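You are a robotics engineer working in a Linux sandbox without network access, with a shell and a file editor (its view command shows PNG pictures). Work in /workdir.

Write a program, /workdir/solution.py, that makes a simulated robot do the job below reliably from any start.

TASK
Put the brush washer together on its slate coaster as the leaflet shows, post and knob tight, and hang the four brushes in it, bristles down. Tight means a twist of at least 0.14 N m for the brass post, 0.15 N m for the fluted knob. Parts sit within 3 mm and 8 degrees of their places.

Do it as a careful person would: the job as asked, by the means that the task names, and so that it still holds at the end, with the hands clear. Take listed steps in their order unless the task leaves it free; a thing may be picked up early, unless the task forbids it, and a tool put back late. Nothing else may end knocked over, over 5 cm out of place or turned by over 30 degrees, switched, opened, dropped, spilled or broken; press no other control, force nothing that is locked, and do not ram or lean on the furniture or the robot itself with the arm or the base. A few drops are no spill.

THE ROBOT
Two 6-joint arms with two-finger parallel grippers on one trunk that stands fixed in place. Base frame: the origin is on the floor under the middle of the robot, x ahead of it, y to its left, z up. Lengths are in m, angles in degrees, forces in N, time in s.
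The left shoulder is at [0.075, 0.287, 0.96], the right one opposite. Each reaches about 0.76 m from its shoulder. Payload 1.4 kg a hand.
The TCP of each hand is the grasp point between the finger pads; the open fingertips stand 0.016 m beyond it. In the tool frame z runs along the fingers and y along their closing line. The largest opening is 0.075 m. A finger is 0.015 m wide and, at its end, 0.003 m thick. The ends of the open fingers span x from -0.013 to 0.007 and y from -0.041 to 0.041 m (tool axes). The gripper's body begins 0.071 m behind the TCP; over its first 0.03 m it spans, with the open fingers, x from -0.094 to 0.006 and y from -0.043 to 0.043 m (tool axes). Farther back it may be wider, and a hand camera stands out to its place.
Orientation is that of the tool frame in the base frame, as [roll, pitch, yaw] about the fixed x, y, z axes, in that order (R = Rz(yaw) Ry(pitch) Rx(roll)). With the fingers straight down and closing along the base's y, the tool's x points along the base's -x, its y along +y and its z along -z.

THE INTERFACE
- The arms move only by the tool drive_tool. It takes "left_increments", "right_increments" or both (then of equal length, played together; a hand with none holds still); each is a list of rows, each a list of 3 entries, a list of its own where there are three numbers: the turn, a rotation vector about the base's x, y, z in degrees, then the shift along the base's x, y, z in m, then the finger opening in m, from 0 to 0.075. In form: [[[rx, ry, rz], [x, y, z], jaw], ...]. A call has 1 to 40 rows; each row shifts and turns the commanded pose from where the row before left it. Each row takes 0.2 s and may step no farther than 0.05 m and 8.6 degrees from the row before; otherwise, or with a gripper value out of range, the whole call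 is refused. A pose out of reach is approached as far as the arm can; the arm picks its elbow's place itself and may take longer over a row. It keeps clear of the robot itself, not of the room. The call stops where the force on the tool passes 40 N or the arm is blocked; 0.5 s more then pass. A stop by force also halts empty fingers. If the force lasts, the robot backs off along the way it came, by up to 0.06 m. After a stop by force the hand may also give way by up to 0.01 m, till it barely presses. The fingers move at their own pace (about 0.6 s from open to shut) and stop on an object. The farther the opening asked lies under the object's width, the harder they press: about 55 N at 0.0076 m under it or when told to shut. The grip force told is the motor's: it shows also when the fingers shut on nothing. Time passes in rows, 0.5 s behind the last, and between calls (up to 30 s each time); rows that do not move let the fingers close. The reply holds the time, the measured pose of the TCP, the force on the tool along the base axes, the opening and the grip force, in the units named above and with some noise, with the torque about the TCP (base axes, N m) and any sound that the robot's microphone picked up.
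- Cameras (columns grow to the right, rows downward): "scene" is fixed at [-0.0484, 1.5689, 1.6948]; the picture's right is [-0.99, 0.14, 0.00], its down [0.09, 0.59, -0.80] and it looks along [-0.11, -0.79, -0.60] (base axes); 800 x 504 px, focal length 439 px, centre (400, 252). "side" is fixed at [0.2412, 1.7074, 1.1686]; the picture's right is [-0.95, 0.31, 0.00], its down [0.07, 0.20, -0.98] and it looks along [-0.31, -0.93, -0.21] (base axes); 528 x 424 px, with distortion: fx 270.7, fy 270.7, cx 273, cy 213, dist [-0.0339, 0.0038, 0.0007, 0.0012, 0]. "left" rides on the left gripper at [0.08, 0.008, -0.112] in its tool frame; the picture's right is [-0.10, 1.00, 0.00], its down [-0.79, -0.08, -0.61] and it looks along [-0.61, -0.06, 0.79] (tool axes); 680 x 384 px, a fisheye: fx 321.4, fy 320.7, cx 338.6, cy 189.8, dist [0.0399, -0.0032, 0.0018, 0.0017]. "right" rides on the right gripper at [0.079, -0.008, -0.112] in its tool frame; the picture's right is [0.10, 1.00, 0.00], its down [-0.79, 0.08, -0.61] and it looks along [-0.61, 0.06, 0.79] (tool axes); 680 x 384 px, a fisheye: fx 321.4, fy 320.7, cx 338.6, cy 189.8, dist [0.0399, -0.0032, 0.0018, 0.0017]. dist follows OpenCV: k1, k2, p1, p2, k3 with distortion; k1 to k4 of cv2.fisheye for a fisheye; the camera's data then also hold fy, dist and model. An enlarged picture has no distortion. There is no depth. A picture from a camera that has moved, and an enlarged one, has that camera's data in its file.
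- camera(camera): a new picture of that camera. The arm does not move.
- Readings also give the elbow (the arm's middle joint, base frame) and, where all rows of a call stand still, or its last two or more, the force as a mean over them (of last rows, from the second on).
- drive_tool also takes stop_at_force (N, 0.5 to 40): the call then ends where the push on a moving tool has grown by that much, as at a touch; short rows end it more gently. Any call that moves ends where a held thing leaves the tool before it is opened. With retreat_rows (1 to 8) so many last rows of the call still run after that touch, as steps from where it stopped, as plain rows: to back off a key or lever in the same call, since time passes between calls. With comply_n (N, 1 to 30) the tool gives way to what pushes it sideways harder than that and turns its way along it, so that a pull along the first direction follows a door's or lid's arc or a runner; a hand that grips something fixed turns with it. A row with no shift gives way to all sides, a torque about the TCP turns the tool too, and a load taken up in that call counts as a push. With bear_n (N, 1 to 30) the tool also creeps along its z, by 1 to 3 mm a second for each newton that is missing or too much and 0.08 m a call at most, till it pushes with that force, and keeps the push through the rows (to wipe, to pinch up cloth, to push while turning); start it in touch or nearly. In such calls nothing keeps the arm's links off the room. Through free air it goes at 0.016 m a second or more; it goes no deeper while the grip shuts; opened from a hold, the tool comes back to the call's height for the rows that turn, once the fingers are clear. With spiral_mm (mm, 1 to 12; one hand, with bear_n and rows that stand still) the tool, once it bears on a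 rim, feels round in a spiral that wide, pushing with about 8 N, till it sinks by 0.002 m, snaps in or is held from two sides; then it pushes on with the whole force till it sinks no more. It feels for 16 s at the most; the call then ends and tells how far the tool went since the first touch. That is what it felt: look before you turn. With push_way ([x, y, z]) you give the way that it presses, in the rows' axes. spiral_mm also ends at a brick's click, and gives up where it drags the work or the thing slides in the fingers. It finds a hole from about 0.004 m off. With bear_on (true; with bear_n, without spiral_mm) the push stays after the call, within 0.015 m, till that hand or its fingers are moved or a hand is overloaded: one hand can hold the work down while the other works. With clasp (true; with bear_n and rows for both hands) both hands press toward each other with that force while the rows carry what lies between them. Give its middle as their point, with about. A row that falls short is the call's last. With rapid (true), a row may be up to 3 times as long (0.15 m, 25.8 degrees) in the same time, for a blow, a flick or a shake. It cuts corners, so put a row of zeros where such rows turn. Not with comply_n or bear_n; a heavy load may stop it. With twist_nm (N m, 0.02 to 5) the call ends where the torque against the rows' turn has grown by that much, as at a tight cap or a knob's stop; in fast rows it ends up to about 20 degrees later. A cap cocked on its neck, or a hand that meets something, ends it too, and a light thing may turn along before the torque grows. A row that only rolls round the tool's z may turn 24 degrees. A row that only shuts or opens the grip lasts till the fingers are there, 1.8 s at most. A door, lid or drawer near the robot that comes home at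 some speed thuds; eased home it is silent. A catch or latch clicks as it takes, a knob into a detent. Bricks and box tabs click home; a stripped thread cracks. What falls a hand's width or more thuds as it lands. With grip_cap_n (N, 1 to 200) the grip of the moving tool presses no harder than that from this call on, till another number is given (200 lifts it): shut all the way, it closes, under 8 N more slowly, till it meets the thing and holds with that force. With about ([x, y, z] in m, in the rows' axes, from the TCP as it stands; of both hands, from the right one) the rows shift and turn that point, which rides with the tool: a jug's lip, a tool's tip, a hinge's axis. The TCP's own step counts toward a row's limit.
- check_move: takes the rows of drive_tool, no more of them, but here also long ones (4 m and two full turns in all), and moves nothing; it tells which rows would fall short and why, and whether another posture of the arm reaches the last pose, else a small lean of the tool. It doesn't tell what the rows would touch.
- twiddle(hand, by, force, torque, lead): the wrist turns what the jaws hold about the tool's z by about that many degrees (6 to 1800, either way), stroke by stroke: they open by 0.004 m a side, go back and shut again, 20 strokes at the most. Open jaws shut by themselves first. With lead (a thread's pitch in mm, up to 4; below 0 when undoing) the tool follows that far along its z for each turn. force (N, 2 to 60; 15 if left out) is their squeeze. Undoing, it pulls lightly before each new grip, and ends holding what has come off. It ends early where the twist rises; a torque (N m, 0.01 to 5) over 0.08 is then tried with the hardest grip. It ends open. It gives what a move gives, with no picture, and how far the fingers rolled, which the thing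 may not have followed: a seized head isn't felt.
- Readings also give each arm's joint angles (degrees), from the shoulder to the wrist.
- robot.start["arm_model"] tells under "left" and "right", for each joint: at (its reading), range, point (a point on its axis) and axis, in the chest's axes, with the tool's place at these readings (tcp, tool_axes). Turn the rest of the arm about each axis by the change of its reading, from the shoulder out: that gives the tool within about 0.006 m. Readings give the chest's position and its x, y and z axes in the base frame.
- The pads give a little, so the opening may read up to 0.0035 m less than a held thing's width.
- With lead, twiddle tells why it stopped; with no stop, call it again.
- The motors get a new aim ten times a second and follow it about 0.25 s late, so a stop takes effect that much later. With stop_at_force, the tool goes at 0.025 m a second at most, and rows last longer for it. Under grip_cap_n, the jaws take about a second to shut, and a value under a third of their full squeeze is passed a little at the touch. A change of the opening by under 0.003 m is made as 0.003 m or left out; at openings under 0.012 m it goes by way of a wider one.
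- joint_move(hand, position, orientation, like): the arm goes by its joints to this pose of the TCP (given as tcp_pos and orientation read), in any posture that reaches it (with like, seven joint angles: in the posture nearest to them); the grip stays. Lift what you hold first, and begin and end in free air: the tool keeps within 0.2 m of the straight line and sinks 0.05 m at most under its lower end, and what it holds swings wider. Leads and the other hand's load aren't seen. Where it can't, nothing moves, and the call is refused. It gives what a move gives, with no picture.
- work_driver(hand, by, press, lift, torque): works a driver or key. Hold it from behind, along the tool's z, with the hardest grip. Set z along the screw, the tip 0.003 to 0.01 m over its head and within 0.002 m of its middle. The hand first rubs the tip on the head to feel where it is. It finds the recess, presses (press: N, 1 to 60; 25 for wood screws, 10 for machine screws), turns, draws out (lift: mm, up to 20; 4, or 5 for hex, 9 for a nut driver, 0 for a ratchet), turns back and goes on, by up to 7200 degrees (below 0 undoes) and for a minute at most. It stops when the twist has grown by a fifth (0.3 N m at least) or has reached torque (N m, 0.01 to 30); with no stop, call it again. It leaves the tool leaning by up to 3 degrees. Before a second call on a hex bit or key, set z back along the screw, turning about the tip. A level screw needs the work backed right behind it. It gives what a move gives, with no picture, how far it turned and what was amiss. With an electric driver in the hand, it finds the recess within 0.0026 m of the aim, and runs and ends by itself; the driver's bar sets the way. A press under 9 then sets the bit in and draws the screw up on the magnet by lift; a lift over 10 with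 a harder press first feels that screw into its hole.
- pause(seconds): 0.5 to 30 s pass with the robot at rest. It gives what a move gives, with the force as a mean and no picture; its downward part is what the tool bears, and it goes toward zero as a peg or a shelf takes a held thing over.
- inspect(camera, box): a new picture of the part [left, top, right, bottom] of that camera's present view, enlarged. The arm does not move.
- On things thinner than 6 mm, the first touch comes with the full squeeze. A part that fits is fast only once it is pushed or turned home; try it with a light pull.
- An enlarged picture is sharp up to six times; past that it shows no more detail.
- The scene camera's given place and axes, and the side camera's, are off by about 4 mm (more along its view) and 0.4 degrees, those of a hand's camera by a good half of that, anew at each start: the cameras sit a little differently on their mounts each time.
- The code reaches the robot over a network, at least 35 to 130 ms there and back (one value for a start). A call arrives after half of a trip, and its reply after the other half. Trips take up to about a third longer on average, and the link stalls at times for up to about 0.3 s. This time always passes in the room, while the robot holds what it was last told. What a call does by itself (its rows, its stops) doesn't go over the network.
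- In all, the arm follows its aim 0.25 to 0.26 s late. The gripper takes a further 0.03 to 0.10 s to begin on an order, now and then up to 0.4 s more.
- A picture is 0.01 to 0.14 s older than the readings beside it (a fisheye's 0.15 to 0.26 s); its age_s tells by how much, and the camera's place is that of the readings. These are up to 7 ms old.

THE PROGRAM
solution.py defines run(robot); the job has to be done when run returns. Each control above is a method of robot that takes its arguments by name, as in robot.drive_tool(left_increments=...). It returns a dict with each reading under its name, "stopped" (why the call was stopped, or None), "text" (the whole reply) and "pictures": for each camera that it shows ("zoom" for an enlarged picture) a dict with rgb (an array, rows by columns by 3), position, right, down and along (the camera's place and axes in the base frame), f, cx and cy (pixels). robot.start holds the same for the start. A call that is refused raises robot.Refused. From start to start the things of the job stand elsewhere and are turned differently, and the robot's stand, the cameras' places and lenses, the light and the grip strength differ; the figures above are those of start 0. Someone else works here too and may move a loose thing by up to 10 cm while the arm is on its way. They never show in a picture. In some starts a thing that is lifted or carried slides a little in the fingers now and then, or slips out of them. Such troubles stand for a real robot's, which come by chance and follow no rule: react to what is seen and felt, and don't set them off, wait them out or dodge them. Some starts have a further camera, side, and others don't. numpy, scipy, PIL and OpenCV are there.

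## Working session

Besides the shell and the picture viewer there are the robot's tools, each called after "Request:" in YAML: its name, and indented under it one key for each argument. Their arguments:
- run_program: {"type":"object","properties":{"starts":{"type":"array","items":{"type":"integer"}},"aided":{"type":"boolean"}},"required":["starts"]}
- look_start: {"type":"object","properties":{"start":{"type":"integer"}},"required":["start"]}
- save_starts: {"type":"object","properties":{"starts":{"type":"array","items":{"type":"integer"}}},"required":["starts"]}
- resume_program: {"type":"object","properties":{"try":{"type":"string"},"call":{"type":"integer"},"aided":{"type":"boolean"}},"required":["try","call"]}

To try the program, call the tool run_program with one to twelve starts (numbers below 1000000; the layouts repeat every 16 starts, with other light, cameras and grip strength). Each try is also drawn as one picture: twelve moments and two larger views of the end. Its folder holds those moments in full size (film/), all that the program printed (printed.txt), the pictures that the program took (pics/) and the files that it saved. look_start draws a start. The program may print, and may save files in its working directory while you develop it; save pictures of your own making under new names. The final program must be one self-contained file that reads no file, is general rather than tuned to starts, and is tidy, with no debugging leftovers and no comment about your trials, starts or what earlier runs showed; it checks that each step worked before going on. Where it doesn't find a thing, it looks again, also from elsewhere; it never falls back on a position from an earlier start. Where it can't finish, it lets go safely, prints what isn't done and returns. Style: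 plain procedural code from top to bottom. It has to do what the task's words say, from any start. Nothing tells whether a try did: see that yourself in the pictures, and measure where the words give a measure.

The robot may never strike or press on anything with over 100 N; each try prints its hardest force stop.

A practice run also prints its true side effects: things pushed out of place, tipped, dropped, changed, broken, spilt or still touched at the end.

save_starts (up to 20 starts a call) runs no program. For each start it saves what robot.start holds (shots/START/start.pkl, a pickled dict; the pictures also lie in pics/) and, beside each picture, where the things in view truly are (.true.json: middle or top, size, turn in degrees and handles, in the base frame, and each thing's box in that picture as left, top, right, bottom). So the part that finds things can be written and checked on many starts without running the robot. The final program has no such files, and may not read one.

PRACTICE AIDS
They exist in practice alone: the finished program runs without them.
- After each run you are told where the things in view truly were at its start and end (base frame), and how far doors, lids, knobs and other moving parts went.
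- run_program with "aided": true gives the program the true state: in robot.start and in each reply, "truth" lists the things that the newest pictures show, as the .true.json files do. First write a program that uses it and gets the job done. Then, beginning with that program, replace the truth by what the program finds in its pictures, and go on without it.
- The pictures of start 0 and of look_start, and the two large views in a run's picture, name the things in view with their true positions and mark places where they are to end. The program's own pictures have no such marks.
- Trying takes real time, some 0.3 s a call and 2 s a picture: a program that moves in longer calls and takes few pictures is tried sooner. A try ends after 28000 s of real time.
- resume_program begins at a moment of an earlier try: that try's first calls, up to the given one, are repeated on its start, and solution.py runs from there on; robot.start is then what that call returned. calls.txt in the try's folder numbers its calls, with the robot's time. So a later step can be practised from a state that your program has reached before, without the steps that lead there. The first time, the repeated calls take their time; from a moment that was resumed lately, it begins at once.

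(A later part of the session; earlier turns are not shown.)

View /workdir/runs/019_start4/film.png

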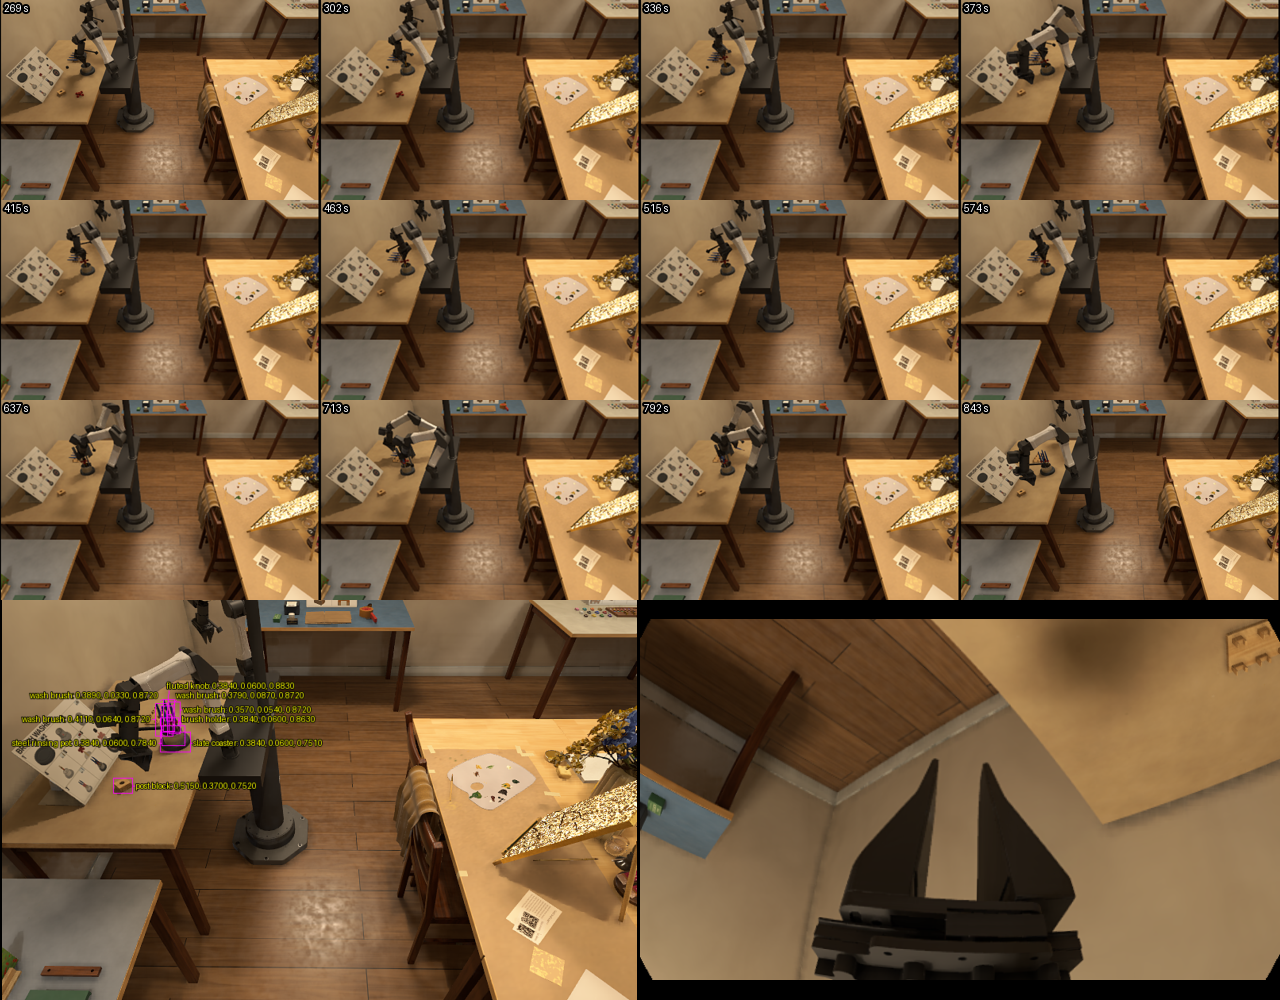

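```bash
cd /workdir && ls && wc -l src/*.py dev/*.py && cat build.py && cat src/00* src/10_geometry.py src/20_filter.py
```

```text
build.py
calib1.py
calib2.py
dev
finger.py
kin_explore.py
lay.py
lg
lib.py
lib0.py
m.png
m2.png
m3.png
mont.py
off.py
pics
refine.py
runs
shape.py
shape2.py
shots
solution.py
src
start0
t.py
  203 src/10_geometry.py
  127 src/20_filter.py
  143 src/30_shapes.py
  238 src/40_vision.py
  100 src/45_clearance.py
  165 src/50_motion.py
  162 src/60_handling.py
  225 src/62_placing.py
  143 src/70_screwing.py
   84 src/90_dev.py
   37 dev/base0.py
   27 dev/kin0.py
   20 dev/models0.py
   83 dev/vis0.py
   39 dev/x1.py
   24 dev/x2.py
   11 dev/x3.py
   20 dev/x4.py
 1851 total
import sys,glob,re,base64,zlib
final=len(sys.argv)>1 and sys.argv[1]=='final'
out=''
files=sorted(glob.glob('src/[0-8]*.py'))
for f in files: out+=open(f).read()
if final:
    out=''.join(l for l in out.splitlines(True) if not l.rstrip().endswith('# dev'))
else:
    out+=open('src/90_dev.py').read()
    open('lib.py','w').write(out)
    for f in sys.argv[1:]:
        if f.endswith('.pkl'): out+='\n\nBLOB = %r\n'%base64.b64encode(zlib.compress(open(f,'rb').read()))
        else: out+='\n\n'+open(f).read()
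open('solution.py','w').write(out)
compile(out,'solution.py','exec')
"""Puts the brush washer together on its coaster and hangs the four brushes in it.

The hand cameras measure every part by fitting its outline.  One Kalman filter holds the poses of the
parts together with the errors of both arms and cameras, so each picture also calibrates the robot.
Lengths are in metres and angles in degrees, but for the part drawings, which are in millimetres.
"""
import itertools
import re

import cv2
import numpy as np
from scipy.spatial import ConvexHull

MM = 0.001
TABLE = 0.74
UP = np.array([0.0, 0.0, 1.0])
SIDE = {"left": 1, "right": -1}
OTHER = {"left": "right", "right": "left"}
S = {}


class Trouble(Exception):
    """A step could not be done."""


# ---------------------------------------------------------------- geometry

def vec(*values):
    return np.array(values, float)


def norm(v):
    return float(np.linalg.norm(v))


def unit(v):
    return np.asarray(v) / (norm(v) + 1e-12)


def skew(v):
    return np.array([[0, -v[2], v[1]], [v[2], 0, -v[0]], [-v[1], v[0], 0]])


def rot(v):
    return cv2.Rodrigues(np.asarray(v, float))[0]


def rotvec(R):
    v = vec(R[2, 1] - R[1, 2], R[0, 2] - R[2, 0], R[1, 0] - R[0, 1]) / 2
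    if np.trace(R) < 0:
        return cv2.Rodrigues(np.ascontiguousarray(R))[0].ravel()
    return unit(v) * np.arctan2(norm(v), (np.trace(R) - 1) / 2) if norm(v) > 1e-6 else v


def rx(a):
    return rot([np.radians(a), 0, 0])


def ry(a):
    return rot([0, np.radians(a), 0])


def rz(a):
    return rot([0, 0, np.radians(a)])


def frame(R=np.eye(3), p=(0, 0, 0)):
    T = np.eye(4)
    T[:3, :3], T[:3, 3] = R, p
    return T


def shift(x=0.0, y=0.0, z=0.0):
    return frame(p=(x, y, z))


def inv(T):
    return frame(T[:3, :3].T, -T[:3, :3].T @ T[:3, 3])


def apply(T, points):
    return np.asarray(points) @ T[:3, :3].T + T[:3, 3]


def expo(y):
    return frame(rot(y[:3]), y[3:])


def logo(T):
    return np.append(rotvec(T[:3, :3]), T[:3, 3])


def adjoint(T):
    A = np.zeros((6, 6))
    A[:3, :3] = A[3:, 3:] = T[:3, :3]
    A[3:, :3] = skew(T[:3, 3]) @ T[:3, :3]
    return A


def turn_about(point, R):
    return frame(R, point - R @ point)


def swing(a, b):
    """The shortest turn that takes direction a to direction b."""
    axis = np.cross(a, b)
    return rot(unit(axis) * np.arctan2(norm(axis), np.dot(a, b)))


def angle(a, b):
    return float(np.degrees(np.arctan2(norm(np.cross(a, b)), np.dot(a, b))))


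def heading(v):
    return float(np.degrees(np.arctan2(v[1], v[0])))


def wrap(a, period=360):
    return (a + period / 2) % period - period / 2


def between(A, B, t):
    R = rot(t * rotvec(B[:3, :3] @ A[:3, :3].T)) @ A[:3, :3]
    return frame(R, A[:3, 3] + t * (B[:3, 3] - A[:3, 3]))


def spread(degrees, millimetres):
    """Standard deviations of a pose, from one number or three for its turn and for its place."""
    return np.append(np.radians(degrees) * np.ones(3), np.asarray(millimetres) * MM * np.ones(3))


# ---------------------------------------------------------------- the arm

DOWN = np.diag([-1.0, 1.0, -1.0])
LOW = vec(-148, -88, 2, -88, 2, -118)
HIGH = vec(173, 118, 175, 88, 178, 118)
UPPER_ARM, FOREARM, WRIST_DROP, HAND = 0.264, vec(0.245, 0, 0.06), 0.074, vec(0.044, 0, 0.1663)
FOREARM_RISE = heading(FOREARM[[0, 2]])


def arm_base(hand):
    return vec(0.06, 0.3 * SIDE[hand], 0.96)


def azimuth(hand, point):
    return heading(point - arm_base(hand))


def attitude(yaw, tilt):
    """Fingers down, then tipped forward by tilt and turned to point along yaw."""
    return rz(yaw) @ ry(-tilt) @ DOWN


def chain(hand, q):
    """A point and the axis of each joint, and the pose of the tool."""
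    side = SIDE[hand]
    R1 = rz(-side * q[0])
    R2, R3, R4 = R1 @ ry(q[1]), R1 @ ry(q[1] + q[2] - 90), R1 @ ry(q[1] + q[2] + q[3] - 180)
    R5 = R4 @ rx(side * (q[4] - 90))
    R6 = R5 @ rz(side * q[5]) @ DOWN
    shoulder = arm_base(hand) + 0.02 * R1[:, 0]
    elbow = shoulder + UPPER_ARM * R2[:, 2]
    wrist = elbow + R3 @ FOREARM
    centre = wrist - WRIST_DROP * R4[:, 2]
    points = np.array([arm_base(hand), shoulder, elbow, wrist, centre, centre])
    axes = np.array([-side * UP, R1[:, 1], R1[:, 1], R1[:, 1], side * R4[:, 0], side * R5[:, 2]])
    return points, axes, frame(R6, centre + R6 @ HAND)


def joints(hand, T):
    """The joint angles for a pose of the tool; out of reach, those of the stretched arm."""
    side = SIDE[hand]
    centre = apply(T, -HAND) - arm_base(hand)
    back = rz(-heading(centre))
    M = back @ T[:3, :3] @ DOWN
    pitch, lean, roll = np.degrees([np.arctan2(M[0, 2], M[2, 2]), np.arcsin(np.clip(-M[1, 2], -1, 1)),
                                    np.arctan2(M[1, 0], M[1, 1])])
    wrist = back @ centre + WRIST_DROP * ry(pitch)[:, 2] - vec(0.02, 0, 0)
    fore = norm(FOREARM)
    bend = np.arccos(np.clip((wrist @ wrist - UPPER_ARM ** 2 - fore ** 2) / (2 * UPPER_ARM * fore), -1, 1))
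    q2 = np.degrees(np.arctan2(wrist[0], wrist[2])
                    - np.arctan2(fore * np.sin(bend), UPPER_ARM + fore * np.cos(bend)))
    q3 = np.degrees(bend) + FOREARM_RISE
    return vec(-side * heading(centre), q2, q3, pitch + 180 - q2 - q3, 90 + side * lean, side * roll)


def slack(hand, T):
    """How many degrees the arm keeps from its joint limits and from awkward postures at this pose."""
    q = joints(hand, T) + S[hand]["bias"]
    return min((q - LOW).min(), (HIGH - q).min(), q[2] - FOREARM_RISE - 14, 162 - q[2], 72 - abs(q[4] - 90),
               q[1] + 45)


def weight_torques(points, axes, T):
    """Roughly what each joint bears of the arm's weight, in N m."""
    centres = np.array([(points[1] + points[2]) / 2, (points[2] + points[3]) / 2, points[3], points[4],
                        apply(T, vec(-0.039, 0, -0.086))])
    masses = vec(1.47, 0.98, 0.46, 0.35, 0.7)
    torques = np.zeros(6)
    for j in range(1, 6):
        lever = masses[j - 1:] @ (centres[j - 1:] - points[j])
        torques[j] = 9.81 * (lever[0] * axes[j][1] - lever[1] * axes[j][0])
    return torques


# ---------------------------------------------------------------- what is known of arms and things

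OFFSET, PLAY, SAG, GAIN, BASE, FLANGE = (slice(i, i + 6) for i in range(0, 36, 6))
PLAY_SPREAD = np.radians([0.17, 0.1, 0.1, 0.15, 0.25, 0.25])
ARM_SPREAD = np.concatenate([np.radians([0.8, 0.7, 0.8, 2.5, 2.2, 2.0]), PLAY_SPREAD,
                             np.radians([0, 0.08, 0.25, 0.6, 0.8, 0]), np.radians(np.full(6, 0.35)),
                             spread([0.4, 1.0, 0.4], [10, 8, 5]), spread(0.8, 2)])
MID_POSTURE, MID_TORQUE = vec(0, 30, 90, 50, 90, 0), vec(0, 9, 5.4, 0.5, 0, 0)
THINGS = {}


def new_states(sigma):
    n = len(S["x"])
    S["x"] = np.append(S["x"], np.zeros(len(sigma)))
    S["P"] = np.pad(S["P"], (0, len(sigma)))
    S["P"][n:, n:] = np.diag(sigma ** 2)
    return slice(n, n + len(sigma))


def true_tool(hand, read):
    """Where the tool truly is when it reads so, and how that depends on the arm's states."""
    x = S["x"][S[hand]["states"]]
    q = joints(hand, read)
    points, axes, nominal = chain(hand, q)
    load, bend = weight_torques(points, axes, nominal) - MID_TORQUE, np.radians(q - MID_POSTURE)
    points, axes, T = chain(hand, q + np.degrees(x[OFFSET] + x[PLAY] + x[SAG] * load + x[GAIN] * bend))
    base = frame(p=arm_base(hand))
    mounting = base @ expo(x[BASE]) @ inv(base)
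    T = mounting @ T @ inv(nominal) @ read @ expo(x[FLANGE])
    screws = adjoint(mounting) @ np.hstack([axes, np.cross(points, axes)]).T
    return T, np.hstack([screws, screws, screws * load, screws * bend, adjoint(base), adjoint(T)])


def reading_for(hand, T):
    """What the tool reads when it truly is at T."""
    read = T
    for _ in range(4):
        read = read @ inv(true_tool(hand, read)[0]) @ T
    return read


def pose_and_slopes(name):
    J = np.zeros((6, len(S["x"])))
    if name is None:
        return np.eye(4), J
    if name in SIDE:
        T, J[:, S[name]["states"]] = true_tool(name, S[name]["read"])
        return T, J
    thing = THINGS[name]
    T, J = pose_and_slopes(thing["on"])
    T = T @ thing["at"] @ expo(S["x"][thing["states"]])
    J[:, thing["states"]] += adjoint(T)
    return T, J


def pose(name):
    return pose_and_slopes(name)[0]


def put(name, on, at, sigma):
    """Forgets where a thing was and takes it to sit at a pose on another (None: the room)."""
    if name not in THINGS:
        THINGS[name] = {"states": new_states(sigma)}
    k = THINGS[name]["states"]
    THINGS[name].update(on=on, at=at)
    S["x"][k] = S["P"][k, :] = S["P"][:, k] = 0
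    S["P"][k, k] = np.diag(sigma ** 2)


def lost(name):
    return name in THINGS and (THINGS[name].get("lost", False) or lost(THINGS[name]["on"]))


def attach(name, on):
    """From now on the thing moves with another; what is known of its pose is kept."""
    (T, J), (carrier, carrier_slopes) = pose_and_slopes(name), pose_and_slopes(on)
    k = THINGS[name]["states"]
    F = np.eye(len(S["x"]))
    F[k] = adjoint(inv(T)) @ (J - carrier_slopes)
    S["P"] = F @ S["P"] @ F.T
    S["x"][k] = 0
    THINGS[name].update(on=on, at=inv(carrier) @ T)


def loosen(name, sigma, about=None):
    """Allows for the thing having moved, by sigma in its own axes or in those of the pose about."""
    k = THINGS[name]["states"]
    A = np.eye(6) if about is None else adjoint(inv(pose(name)) @ about)
    S["P"][k, k] += (A * sigma ** 2) @ A.T


def relative(names, viewer):
    """The poses of things in a viewer's frame and their slopes, each in the thing's own axes."""
    V, viewer_slopes = pose_and_slopes(viewer)
    both = [pose_and_slopes(name) for name in names]
    return [inv(V) @ T for T, _ in both], np.vstack([adjoint(inv(T)) @ (J - viewer_slopes) for T, J in both])


def fuse(names, viewer, measured, floor, left):
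    """Takes in relative poses that were fitted under the filter's own prior, widened by floor."""
    before = S["x"].copy()
    for _ in range(3):
        expected, G = relative(names, viewer)
        prior = G @ S["P"] @ G.T + floor
        gain = np.linalg.solve(prior, G @ S["P"]).T
        miss = np.concatenate([logo(inv(a) @ b) for a, b in zip(expected, measured)])
        S["x"] = before + gain @ (miss + G @ (S["x"] - before))
    P = S["P"] - gain @ (prior - left) @ gain.T
    S["P"] = (P + P.T) / 2


def note_reading(hand, read):
    """A joint that moves may take up its play anew, and the model holds less well far from where it was."""
    arm = S[hand]
    moved = abs(joints(hand, read) - joints(hand, arm["read"]))
    kept = np.exp(-np.maximum(moved - 0.05, 0) / 1.5 - moved.max() / 15)
    k = np.arange(len(S["x"]))[arm["states"]]
    play = k[PLAY]
    S["x"][play] *= kept
    S["P"][play, :] *= kept[:, None]
    S["P"][:, play] *= kept
    S["P"][play, play] += PLAY_SPREAD ** 2 * (1 - kept ** 2)
    S["P"][k, k] += (ARM_SPREAD * 0.03) ** 2 * min(moved.max() / 60, 1)
    arm["read"] = read
    arm["bias"] = np.clip(joints(hand, read) - joints(hand, pose(hand)), -7, 7) * [1, 0, 0, 1, 1, 1]cat: 'src/00*': No such file or directory
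```

```bash
cd /workdir && cat src/30_shapes.py src/40_vision.py
```

```text
# ---------------------------------------------------------------- drawings of the parts (mm)

def turned(profile, tubes, x=0, y=0, smooth=()):
    """A turned part: the corners (radius, height) of its profile, and tubes (inner, outer, foot, top) as its body."""
    return {"circles": [(x, y, r, z) for i, (r, z) in enumerate(profile) if i not in smooth],
            "cones": [(x, y, *a, *b) for a, b in zip(profile, profile[1:]) if b[1] > a[1]],
            "tubes": [(x, y, *tube) for tube in tubes], "lines": []}


def joined(*shapes):
    return {key: [item for shape in shapes for item in shape.get(key, [])]
            for key in ("circles", "cones", "tubes", "lines")}


def stud(foot, top):
    return turned([(3.88, foot), (3.85, top - 11), (3.75, top - 1.65), (3, top)],
                  [(0, 3.9, foot, top - 1.6), (0, 3, foot, top)])


def hexagon(radius, foot, top):
    corners = [(radius * np.cos(a), radius * np.sin(a)) for a in np.radians(np.arange(7) * 60)]
    return {"lines": [((*a, top), (*b, top)) for a, b in zip(corners, corners[1:])]
            + [((*a, foot), (*b, foot)) for a, b in zip(corners, corners[1:])]
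            + [((*a, foot), (*a, top)) for a in corners[:6]], "tubes": [(0, 0, 0, radius * 0.93, foot, top)]}


RINGS = [(28, 0), (0, 28), (-28, 0), (0, -28)]
SHAPES = {
    "coaster": turned([(68, 1), (68, 16), (66, 23), (49, 23), (47, 16)],
                      [(0, 68, 0, 16), (49, 66, 0, 23)]),
    "pot": joined(turned([(46, 1.8), (46, 56), (42.9, 56), (42.9, 4)], [(43, 46, 0, 56), (0, 46, 0, 4)]), stud(4, 55)),
    "sieve": turned([(40.5, 0), (40.5, 9), (9, 9), (9, 40), (4.5, 40)], [(0, 40.5, 0, 9), (4.5, 9, 0, 40)]),
    "post": joined(hexagon(8.97, 0, 52), stud(52, 85)),
    "block": {"circles": [(0, 0, 11, 24)], "cones": [], "lines": [], "tubes": [(0, 0, 11, 25, 0, 24)]},
    "holder": joined(turned([(11, 0), (11, 22), (4.5, 22)], [(4.5, 11, 0, 22)], smooth=[0]),
                     *[turned([(10.5, 0), (10.5, 10), (6, 10)], [(5.5, 10.5, 0, 10)], x, y) for x, y in RINGS],
                     {"tubes": [(x * 0.52, y * 0.52, 0, 5, 0, 9) for x, y in RINGS]}),
    "knob": turned([(13, 0), (13, 13), (12, 17)], [(0, 13, 0, 13), (0, 12, 0, 17)]),
    "brush": turned([(0.5, 0), (3.65, 12), (3.8, 22.5), (4.55, 53), (4.55, 76), (6.4, 76), (6.4, 115), (4, 166)],
                    [(0, 3.7, 12, 53), (0, 4.55, 53, 76), (0, 6.4, 76, 115), (0, 5, 115, 140), (0, 4, 140, 170)],
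                    smooth=[0, 1, 6, 7]),
}
FINGER_CORNERS = np.array([[5.3, 2.7, 15.8], [5.7, 7.5, -12], [5.7, 20, -42], [4.7, 0.2, 15.9], [-6.7, 0.1, 15.1],
                           [-25.1, 0.4, -7.7], [-53.6, 2.7, -38]])
FINGER_EDGES = [(0, 1), (1, 2), (3, 4), (4, 5), (5, 6), (0, 3)]
FINGER_BLOCKS = [[(x, y, z) for z, back, thick in levels for x in (6.8, back) for y in (-0.7, thick)]
                 for levels in (((17, -7.5, 3.6), (-12, -31, 8.5)), ((-12, -31, 8.5), (-42, -61, 22)),
                                ((-42, -61, 22), (-72, -96, 26)))]
BODY_BLOCKS = [list(itertools.product((-95, 7), (-45, 45), (-84, -58))),
               list(itertools.product((-76, -12), (-32, 32), (-200, -84)))]
FINGER_FACES = [np.unique(ConvexHull(block).equations.round(6), axis=0) for block in FINGER_BLOCKS]
BODY_FACES = [np.unique(ConvexHull(block).equations.round(6), axis=0) for block in BODY_BLOCKS]


def kind(name):
    return name.split()[0]


def shape_of(name):
    if kind(name) == "fingers":
        half = S[THINGS[name]["on"]]["width"] / MM / 2
        return joined({"lines": [tuple((FINGER_CORNERS[i] + [0, half, 0]) * [1, side, 1] for i in edge)
                                 for side in (1, -1) for edge in FINGER_EDGES]})
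    return SHAPES[kind(name)]


def outline(shape, eye, step):
    """Points and tangents along the edges of a shape and along its sides as seen from eye."""
    points, tangents, lines = [], [], list(shape["lines"])
    for x, y, r, z in shape["circles"]:
        a = np.linspace(0, 2 * np.pi, int(max(8, 2 * np.pi * r / step)), endpoint=False)
        points.append(np.stack([x + r * np.cos(a), y + r * np.sin(a), z + 0 * a], 1))
        tangents.append(np.stack([-np.sin(a), np.cos(a), 0 * a], 1))
    for x, y, r0, z0, r1, z1 in shape["cones"]:
        cosine = (r0 + (r1 - r0) / (z1 - z0) * (eye[2] - z0)) / (np.hypot(eye[0] - x, eye[1] - y) + 1e-9)
        if abs(cosine) < 1:
            for a in np.arctan2(eye[1] - y, eye[0] - x) + np.arccos(cosine) * vec(-1, 1):
                lines.append([(x + r * np.cos(a), y + r * np.sin(a), z) for r, z in ((r0, z0), (r1, z1))])
    for a, b in lines:
        way = np.subtract(b, a)
        count = int(max(1, norm(way) / step))
        points.append(a + np.outer((np.arange(count) + 0.5) / count, way))
        tangents.append(np.tile(unit(way), (count, 1)))
    return np.concatenate(points), np.concatenate(tangents)


def behind_tubes(tubes, points, eye, shrink):
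    ray = eye - points
    rise = np.where(abs(ray[:, 2]) < 1e-9, 1e-9, ray[:, 2])
    flat = ray[:, 0] ** 2 + ray[:, 1] ** 2 + 1e-9
    hidden = np.zeros(len(points), bool)
    for x, y, inner, outer, foot, top in tubes:
        ends = (foot + shrink - points[:, 2]) / rise, (top - shrink - points[:, 2]) / rise
        px, py = points[:, 0] - x, points[:, 1] - y
        nearest = -(px * ray[:, 0] + py * ray[:, 1]) / flat
        miss = (px * px + py * py) / flat - nearest ** 2
        half = np.sqrt(np.maximum((outer - shrink) ** 2 / flat - miss, 0))
        enter = np.maximum(np.maximum(np.minimum(*ends), 0), nearest - half)
        leave = np.minimum(np.minimum(np.maximum(*ends), 1), nearest + half)
        half = np.sqrt(np.maximum((inner + shrink) ** 2 / flat - miss, 0)) if inner else -1
        hidden |= (leave > enter) & ((enter < nearest - half) | (leave > nearest + half))
    return hidden


def behind_block(faces, points, eye):
    height, slope = points @ faces[:, :3].T + faces[:, 3], (eye - points) @ faces[:, :3].T + 1e-12
    enter = np.where(slope < 0, -height / slope, 0).max(1)
    leave = np.where(slope > 0, -height / slope, 1).min(1)
    return np.minimum(leave, 1) > np.maximum(enter, 0)


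def behind_hand(points, eye, width):
    """Which points a hand hides; all in its tool frame, in mm."""
    hidden = np.zeros(len(points), bool)
    for faces in BODY_FACES:
        hidden |= behind_block(faces, points, eye)
    for side, faces in itertools.product((1, -1), FINGER_FACES):
        hidden |= behind_block(faces, *(v * [1, side, 1] - [0, width / 2, 0] for v in (points, eye)))
    return hidden


def visible_outline(name, scene, step):
    """The part of a thing's outline that nothing hides; scene holds all poses in the camera's frame."""
    Z, shape = scene[name], shape_of(name)
    eye = inv(Z)[:3, 3] / MM
    points, tangents = outline(shape, eye, step)
    if kind(name) == "fingers":
        inner = abs(points[:, 1]) < abs(points[:, 1]).min() + 3
        shown = ~inner | (points[:, 2] > 15.5) | ((points[:, 1] - eye[1]) * np.sign(points[:, 1]) > 3)
        return points[shown] * MM, tangents[shown]
    shown = ~behind_tubes(shape["tubes"], points, eye, 0.35)
    points, tangents = points[shown], tangents[shown]
    for other, Y in scene.items():
        if other != name and len(points):
            local = apply(inv(Y) @ Z, points * MM) / MM, inv(Y)[:3, 3] / MM
            if kind(other) == "fingers":
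                shown = ~behind_hand(*local, S[THINGS[other]["on"]]["width"] / MM)
            else:
                shown = ~behind_tubes(shape_of(other)["tubes"], *local, 0.2)
            points, tangents = points[shown], tangents[shown]
    return points * MM, tangents


# ---------------------------------------------------------------- measuring in pictures

def pixels(pic, points):
    """Where points of the camera's frame fall in its picture."""
    if pic.get("model") == "fisheye":
        r = np.hypot(points[..., 0], points[..., 1]) + 1e-12
        t, k = np.arctan2(r, points[..., 2]), pic["dist"]
        scale = t * np.polyval([k[3], k[2], k[1], k[0], 1], t * t) / r
    else:
        scale = 1 / np.maximum(points[..., 2], 1e-3)
    return np.stack([pic["cx"] - 0.5 + pic["f"] * scale * points[..., 0],
                     pic["cy"] - 0.5 + pic.get("fy", pic["f"]) * scale * points[..., 1]], -1)


def inside(pic, u, border=4):
    return ((u > border) & (u < vec(*pic["rgb"].shape[1::-1]) - 1 - border)).all(-1)


def sample(image, u, how=cv2.INTER_LINEAR):
    u = u.astype(np.float32)
    return cv2.remap(image, u[..., 0], u[..., 1], how)


def prepared(pic):
    """Adds the picture's log brightness, its grain, and a field that tells which way its edges run."""
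    pic = dict(pic)
    pic["log"] = cv2.GaussianBlur(np.log(pic["rgb"].astype(np.float32) + 20), (0, 0), 0.9)
    gx, gy = cv2.Sobel(pic["log"], -1, 1, 0) / 8, cv2.Sobel(pic["log"], -1, 0, 1) / 8
    xx, xy, yy = (gx * gx).sum(2), (gx * gy).sum(2), (gy * gy).sum(2)
    pic["grain"] = max(0.004, float(np.sqrt(np.median(xx + yy))))
    pic["field"] = np.dstack([xx - yy, 2 * xy]) / (xx + yy + (3 * pic["grain"]) ** 2)[..., None]
    return pic


def projected(pic, Z, points, tangents):
    """Pixels and normals of the outline points in the picture, and their slopes by the thing's pose."""
    seen = apply(Z, points)
    u = pixels(pic, seen)
    keep = inside(pic, u) & (seen[:, 2] > 0.01)
    seen, u, points, tangents = seen[keep], u[keep], points[keep], tangents[keep]
    D = np.stack([(pixels(pic, seen + 1e-5 * Z[:3, i]) - u) / 1e-5 for i in range(3)], -1)
    along = np.einsum("nij,nj->ni", D, tangents)
    normals = along[:, ::-1] * [-1, 1] / (np.linalg.norm(along, axis=1, keepdims=True) + 1e-9)
    return u, normals, np.concatenate([np.cross(points[:, None], D), D], -1)


def outline_step(pic, Z):
    return norm(Z[:3, 3]) / MM * (2 / pic["f"] + 0.6 / 321)


def edges_in(pic, name, scene):
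    return projected(pic, scene[name], *visible_outline(name, scene, outline_step(pic, scene[name])))


def edge_votes(field, u, normals):
    v = sample(field, u)
    return v[..., 0] * (normals[:, 0] ** 2 - normals[:, 1] ** 2) + v[..., 1] * 2 * normals[:, 0] * normals[:, 1]


def nearest_edges(pic, u, normals, reach):
    """How far along each normal the likeliest edge lies, and how far it can be trusted."""
    steps = np.arange(-np.ceil(reach) - 2, np.ceil(reach) + 2.01, 0.5)
    along = normals[:, ::-1] * [1, -1]
    strips = [sample(pic["log"], (u + side * along)[:, None] + steps[:, None] * normals[:, None], cv2.INTER_CUBIC)
              for side in (-1.5, 0, 1.5)]
    profile = sum(strips) / 3
    slope, steps = np.linalg.norm(profile[:, 2:] - profile[:, :-2], axis=2), steps[2:-2]
    a, b, c = slope[:, :-2], slope[:, 1:-1], slope[:, 2:]
    merit = ((b >= a) & (b > c)) * b / (b + 6 * pic["grain"]) * np.exp(-(steps / reach) ** 2)
    pick = np.arange(len(u)), merit.argmax(1)
    a, b, c = a[pick], b[pick], c[pick]
    trust = (merit[pick] > 0) * b ** 4 / (b ** 4 + (1.8 * pic["grain"]) ** 4)
    return (steps[pick[1]] + 0.25 * (a - c) / np.minimum(a - 2 * b + c, -1e-9)) * (trust > 0), trust


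def rough_fit(pic, u, normals, slopes, prior):
    """Searches the few ways in which the outline may lie far off; gives the step and what stays open."""
    values, vectors = np.linalg.eigh(prior)
    root = vectors * np.sqrt(np.maximum(values, 0))
    _, size, ways = np.linalg.svd(np.einsum("ni,nij->nj", normals, slopes) @ root / np.sqrt(len(u)), False)
    count = min(3, int((size > 1.2).sum()))
    if count == 0:
        return np.zeros(6), 0.0
    few = slice(None, None, len(u) // 250 + 1)
    ways, step = root @ ways[:count].T, max(1.0, (np.prod(7 * size[:count]) / 12000) ** (1 / count))
    best, span = np.zeros(count), 3.5 * size[:count]
    for _ in range(2):
        axes = [np.arange(-np.ceil(s / step), np.ceil(s / step) + 1) * step / k for s, k in zip(span, size)]
        grid = best + np.stack(np.meshgrid(*axes), -1).reshape(-1, count)
        moved = u[few] + np.einsum("nij,gj->gni", slopes[few] @ ways, grid)
        votes = edge_votes(cv2.GaussianBlur(pic["field"], (0, 0), 0.9 * step), moved, normals[few]).mean(1)
        best = grid[(votes * np.exp(-0.02 * (grid ** 2).sum(1))).argmax()]
        span, step = np.full(count, 2 * step), max(1.0, step / 2.5)
    return ways @ best, step + (size[count] if count < len(size) else 0)


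def fit(pic, names, scene, prior):
    """Fits the outlines of things together; gives their poses, what doubt is left, and how well each matches."""
    scene, start = dict(scene), [scene[name] for name in names]
    blocks = [slice(6 * i, 6 * i + 6) for i in range(len(names))]
    y, doubt, reach = np.zeros(len(prior)), prior, 0.0
    zoom = pic["f"] / 321

    def place():
        for name, Z, k in zip(names, start, blocks):
            scene[name] = Z @ expo(y[k])

    for name, k in zip(names, blocks):
        u, normals, slopes = edges_in(pic, name, scene)
        if len(u) > 15:
            step, vague = rough_fit(pic, u, normals, slopes, doubt[k, k])
            A = np.einsum("ni,nij->nj", normals, slopes) / np.sqrt(len(u)) / 2
            gain = doubt[:, k] @ np.linalg.inv(np.eye(6) + A.T @ A @ doubt[k, k]) @ A.T @ A
            y = y + doubt[:, k] @ np.linalg.solve(doubt[k, k], step)
            doubt, reach = doubt - gain @ doubt[k], max(reach, vague)
            place()
    last = 1.2 + 0.15 * zoom
    first = min(12, last + 1 + 1.5 * reach)
    for turn, reach in enumerate(np.append(np.geomspace(first, last, 7), [last, last])):
        if turn % 4 == 0:
            outlines = [visible_outline(name, scene, outline_step(pic, scene[name])) for name in names]
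        rows, match = [], {}
        for name, k, line in zip(names, blocks, outlines):
            u, normals, slopes = projected(pic, scene[name], *line)
            off, trust = nearest_edges(pic, u, normals, reach) if len(u) else (np.zeros(0), np.zeros(0))
            A = np.zeros((len(u), len(y)))
            A[:, k] = np.einsum("ni,nij->nj", normals, slopes)
            rows.append((A, off, trust))
            good = trust * (abs(off) < 0.6 * last)
            match[name] = (float(good.sum() / max(len(u), 1)), len(u))
            pic.setdefault("dev", {})[name] = (u, good)  # dev
        A, off, trust = (np.concatenate(column) for column in zip(*rows))
        step = np.zeros(len(y))
        for _ in range(4):
            weight = trust / (1 + ((off - A @ step) / (0.35 * reach)) ** 2) / (0.6 + 0.15 * zoom) ** 2
            H = A.T @ (A * weight[:, None])
            doubt = prior @ np.linalg.inv(np.eye(len(y)) + H @ prior)
            step = doubt @ (A.T @ (weight * off) + H @ y) - y
        y = y + step
        place()
    return [scene[name] for name in names], doubt, match, float(y @ np.linalg.solve(prior, y))


def scene_from(hand):
    view = inv(pose("camera " + hand))
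    return {name: view @ pose(name) for name in THINGS if kind(name) != "camera" and not lost(name)}


def drawing_error(Z):
    """What a fit may be off by however sharp the picture: a little turn and shift, more along the view."""
    sight = inv(Z)[:3, 3]
    floor = np.diag(spread(0.06, 0.04) ** 2)
    floor[3:, 3:] += np.outer(sight, sight) * 0.002 ** 2
    return floor


def try_fit(hand, pic, names):
    expected, G = relative(names, "camera " + hand)
    floor = np.zeros((len(G), len(G)))
    for i, Z in enumerate(expected):
        floor[6 * i:6 * i + 6, 6 * i:6 * i + 6] = drawing_error(Z)
    measured, doubt, match, surprise = fit(pic, names, scene_from(hand), G @ S["P"] @ G.T + floor)
    return {"poses": measured, "floor": floor, "doubt": doubt, "match": match, "surprise": surprise}


def measure(hand, pic, names, least=0.45):
    """Updates the filter with those of the things that the picture shows where they may be; gives their names."""
    scene = scene_from(hand)
    names = [name for name in names if len(edges_in(pic, name, scene)[0]) > 25]
    while names:
        result = try_fit(hand, pic, names)
        match = result["match"]
        show(hand, pic, names, result)  # dev
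        worst = min(names, key=lambda name: match[name][0] * (match[name][1] > 25))
        if match[worst][0] >= least and match[worst][1] > 25:
            fuse(names, "camera " + hand, result["poses"], result["floor"], result["doubt"])
            against_truth(names)  # dev
            break
        names = [name for name in names if name != worst]
    return names


def measure_turn(hand, pic, name):
    """Finds how a part of known place is turned about its axis."""
    scene, field = scene_from(hand), cv2.GaussianBlur(pic["field"], (0, 0), 2)

    def votes(turn):
        u, normals, _ = edges_in(pic, name, {**scene, name: scene[name] @ frame(rz(turn))})
        return edge_votes(field, u, normals).mean() if len(u) > 25 else -1

    THINGS[name]["at"] = THINGS[name]["at"] @ frame(rz(max(range(-45, 45, 3), key=votes)))
    loosen(name, spread([0, 0, 2], 0))
    return measure(hand, pic, [name])


def camera_pose(pic):
    u, _, vt = np.linalg.svd(np.stack([pic["right"], pic["down"], pic["along"]], 1))
    return frame(u @ vt, pic["position"])


def take_picture(hand, points=None):
    """The hand camera's whole view, or an enlarged part of it around some points of the room."""
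    if points is None:
        reply = S["robot"].camera(camera=hand)
    else:
        u = pixels(S[hand]["lens"], apply(inv(pose("camera " + hand)), points))
        low, high = np.clip(u.min(0), 0, [680, 384]), np.clip(u.max(0), 0, [680, 384])
        size = int(np.clip((high - low).max() + 14, 114, 380))
        corner = np.clip((low + high - size) / 2, 0, vec(680, 384) - size).astype(int)
        reply = S["robot"].inspect(camera=hand, box=[int(v) for v in (*corner, *(corner + size))])
    pic = reply["pictures"][hand if points is None else "zoom"]
    DEV["truth"] = reply.get("truth")  # dev
    note_reading(hand, camera_pose(pic) @ inv(S[hand]["mount"]))
    return prepared(pic)


def extent(name, margin=0.0):
    """Points that enclose a thing."""
    shape = shape_of(name)
    a = np.radians(np.arange(0, 360, 45))
    points = [(x + (r + margin) * np.cos(t), y + (r + margin) * np.sin(t), z)
              for x, y, _, r, foot, top in shape["tubes"] for z in (foot - margin, top + margin) for t in a]
    return apply(pose(name), np.array(points) * MM)


def doubt_of(name, viewer):
    """By how much the place of a thing may be off as a viewer sees it (one standard deviation)."""
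    G = relative([name], viewer)[1][3:]
    return float(np.sqrt(np.linalg.eigvalsh(G @ S["P"] @ G.T)[-1]))


def look(hand, names, frame_on=None):
    """Measures things in one enlarged picture that is framed on the first of them, or on given points."""
    if frame_on is None:
        frame_on = extent(names[0], 3 + 2 * doubt_of(names[0], "camera " + hand) / MM)
    return measure(hand, take_picture(hand, frame_on), names)
```

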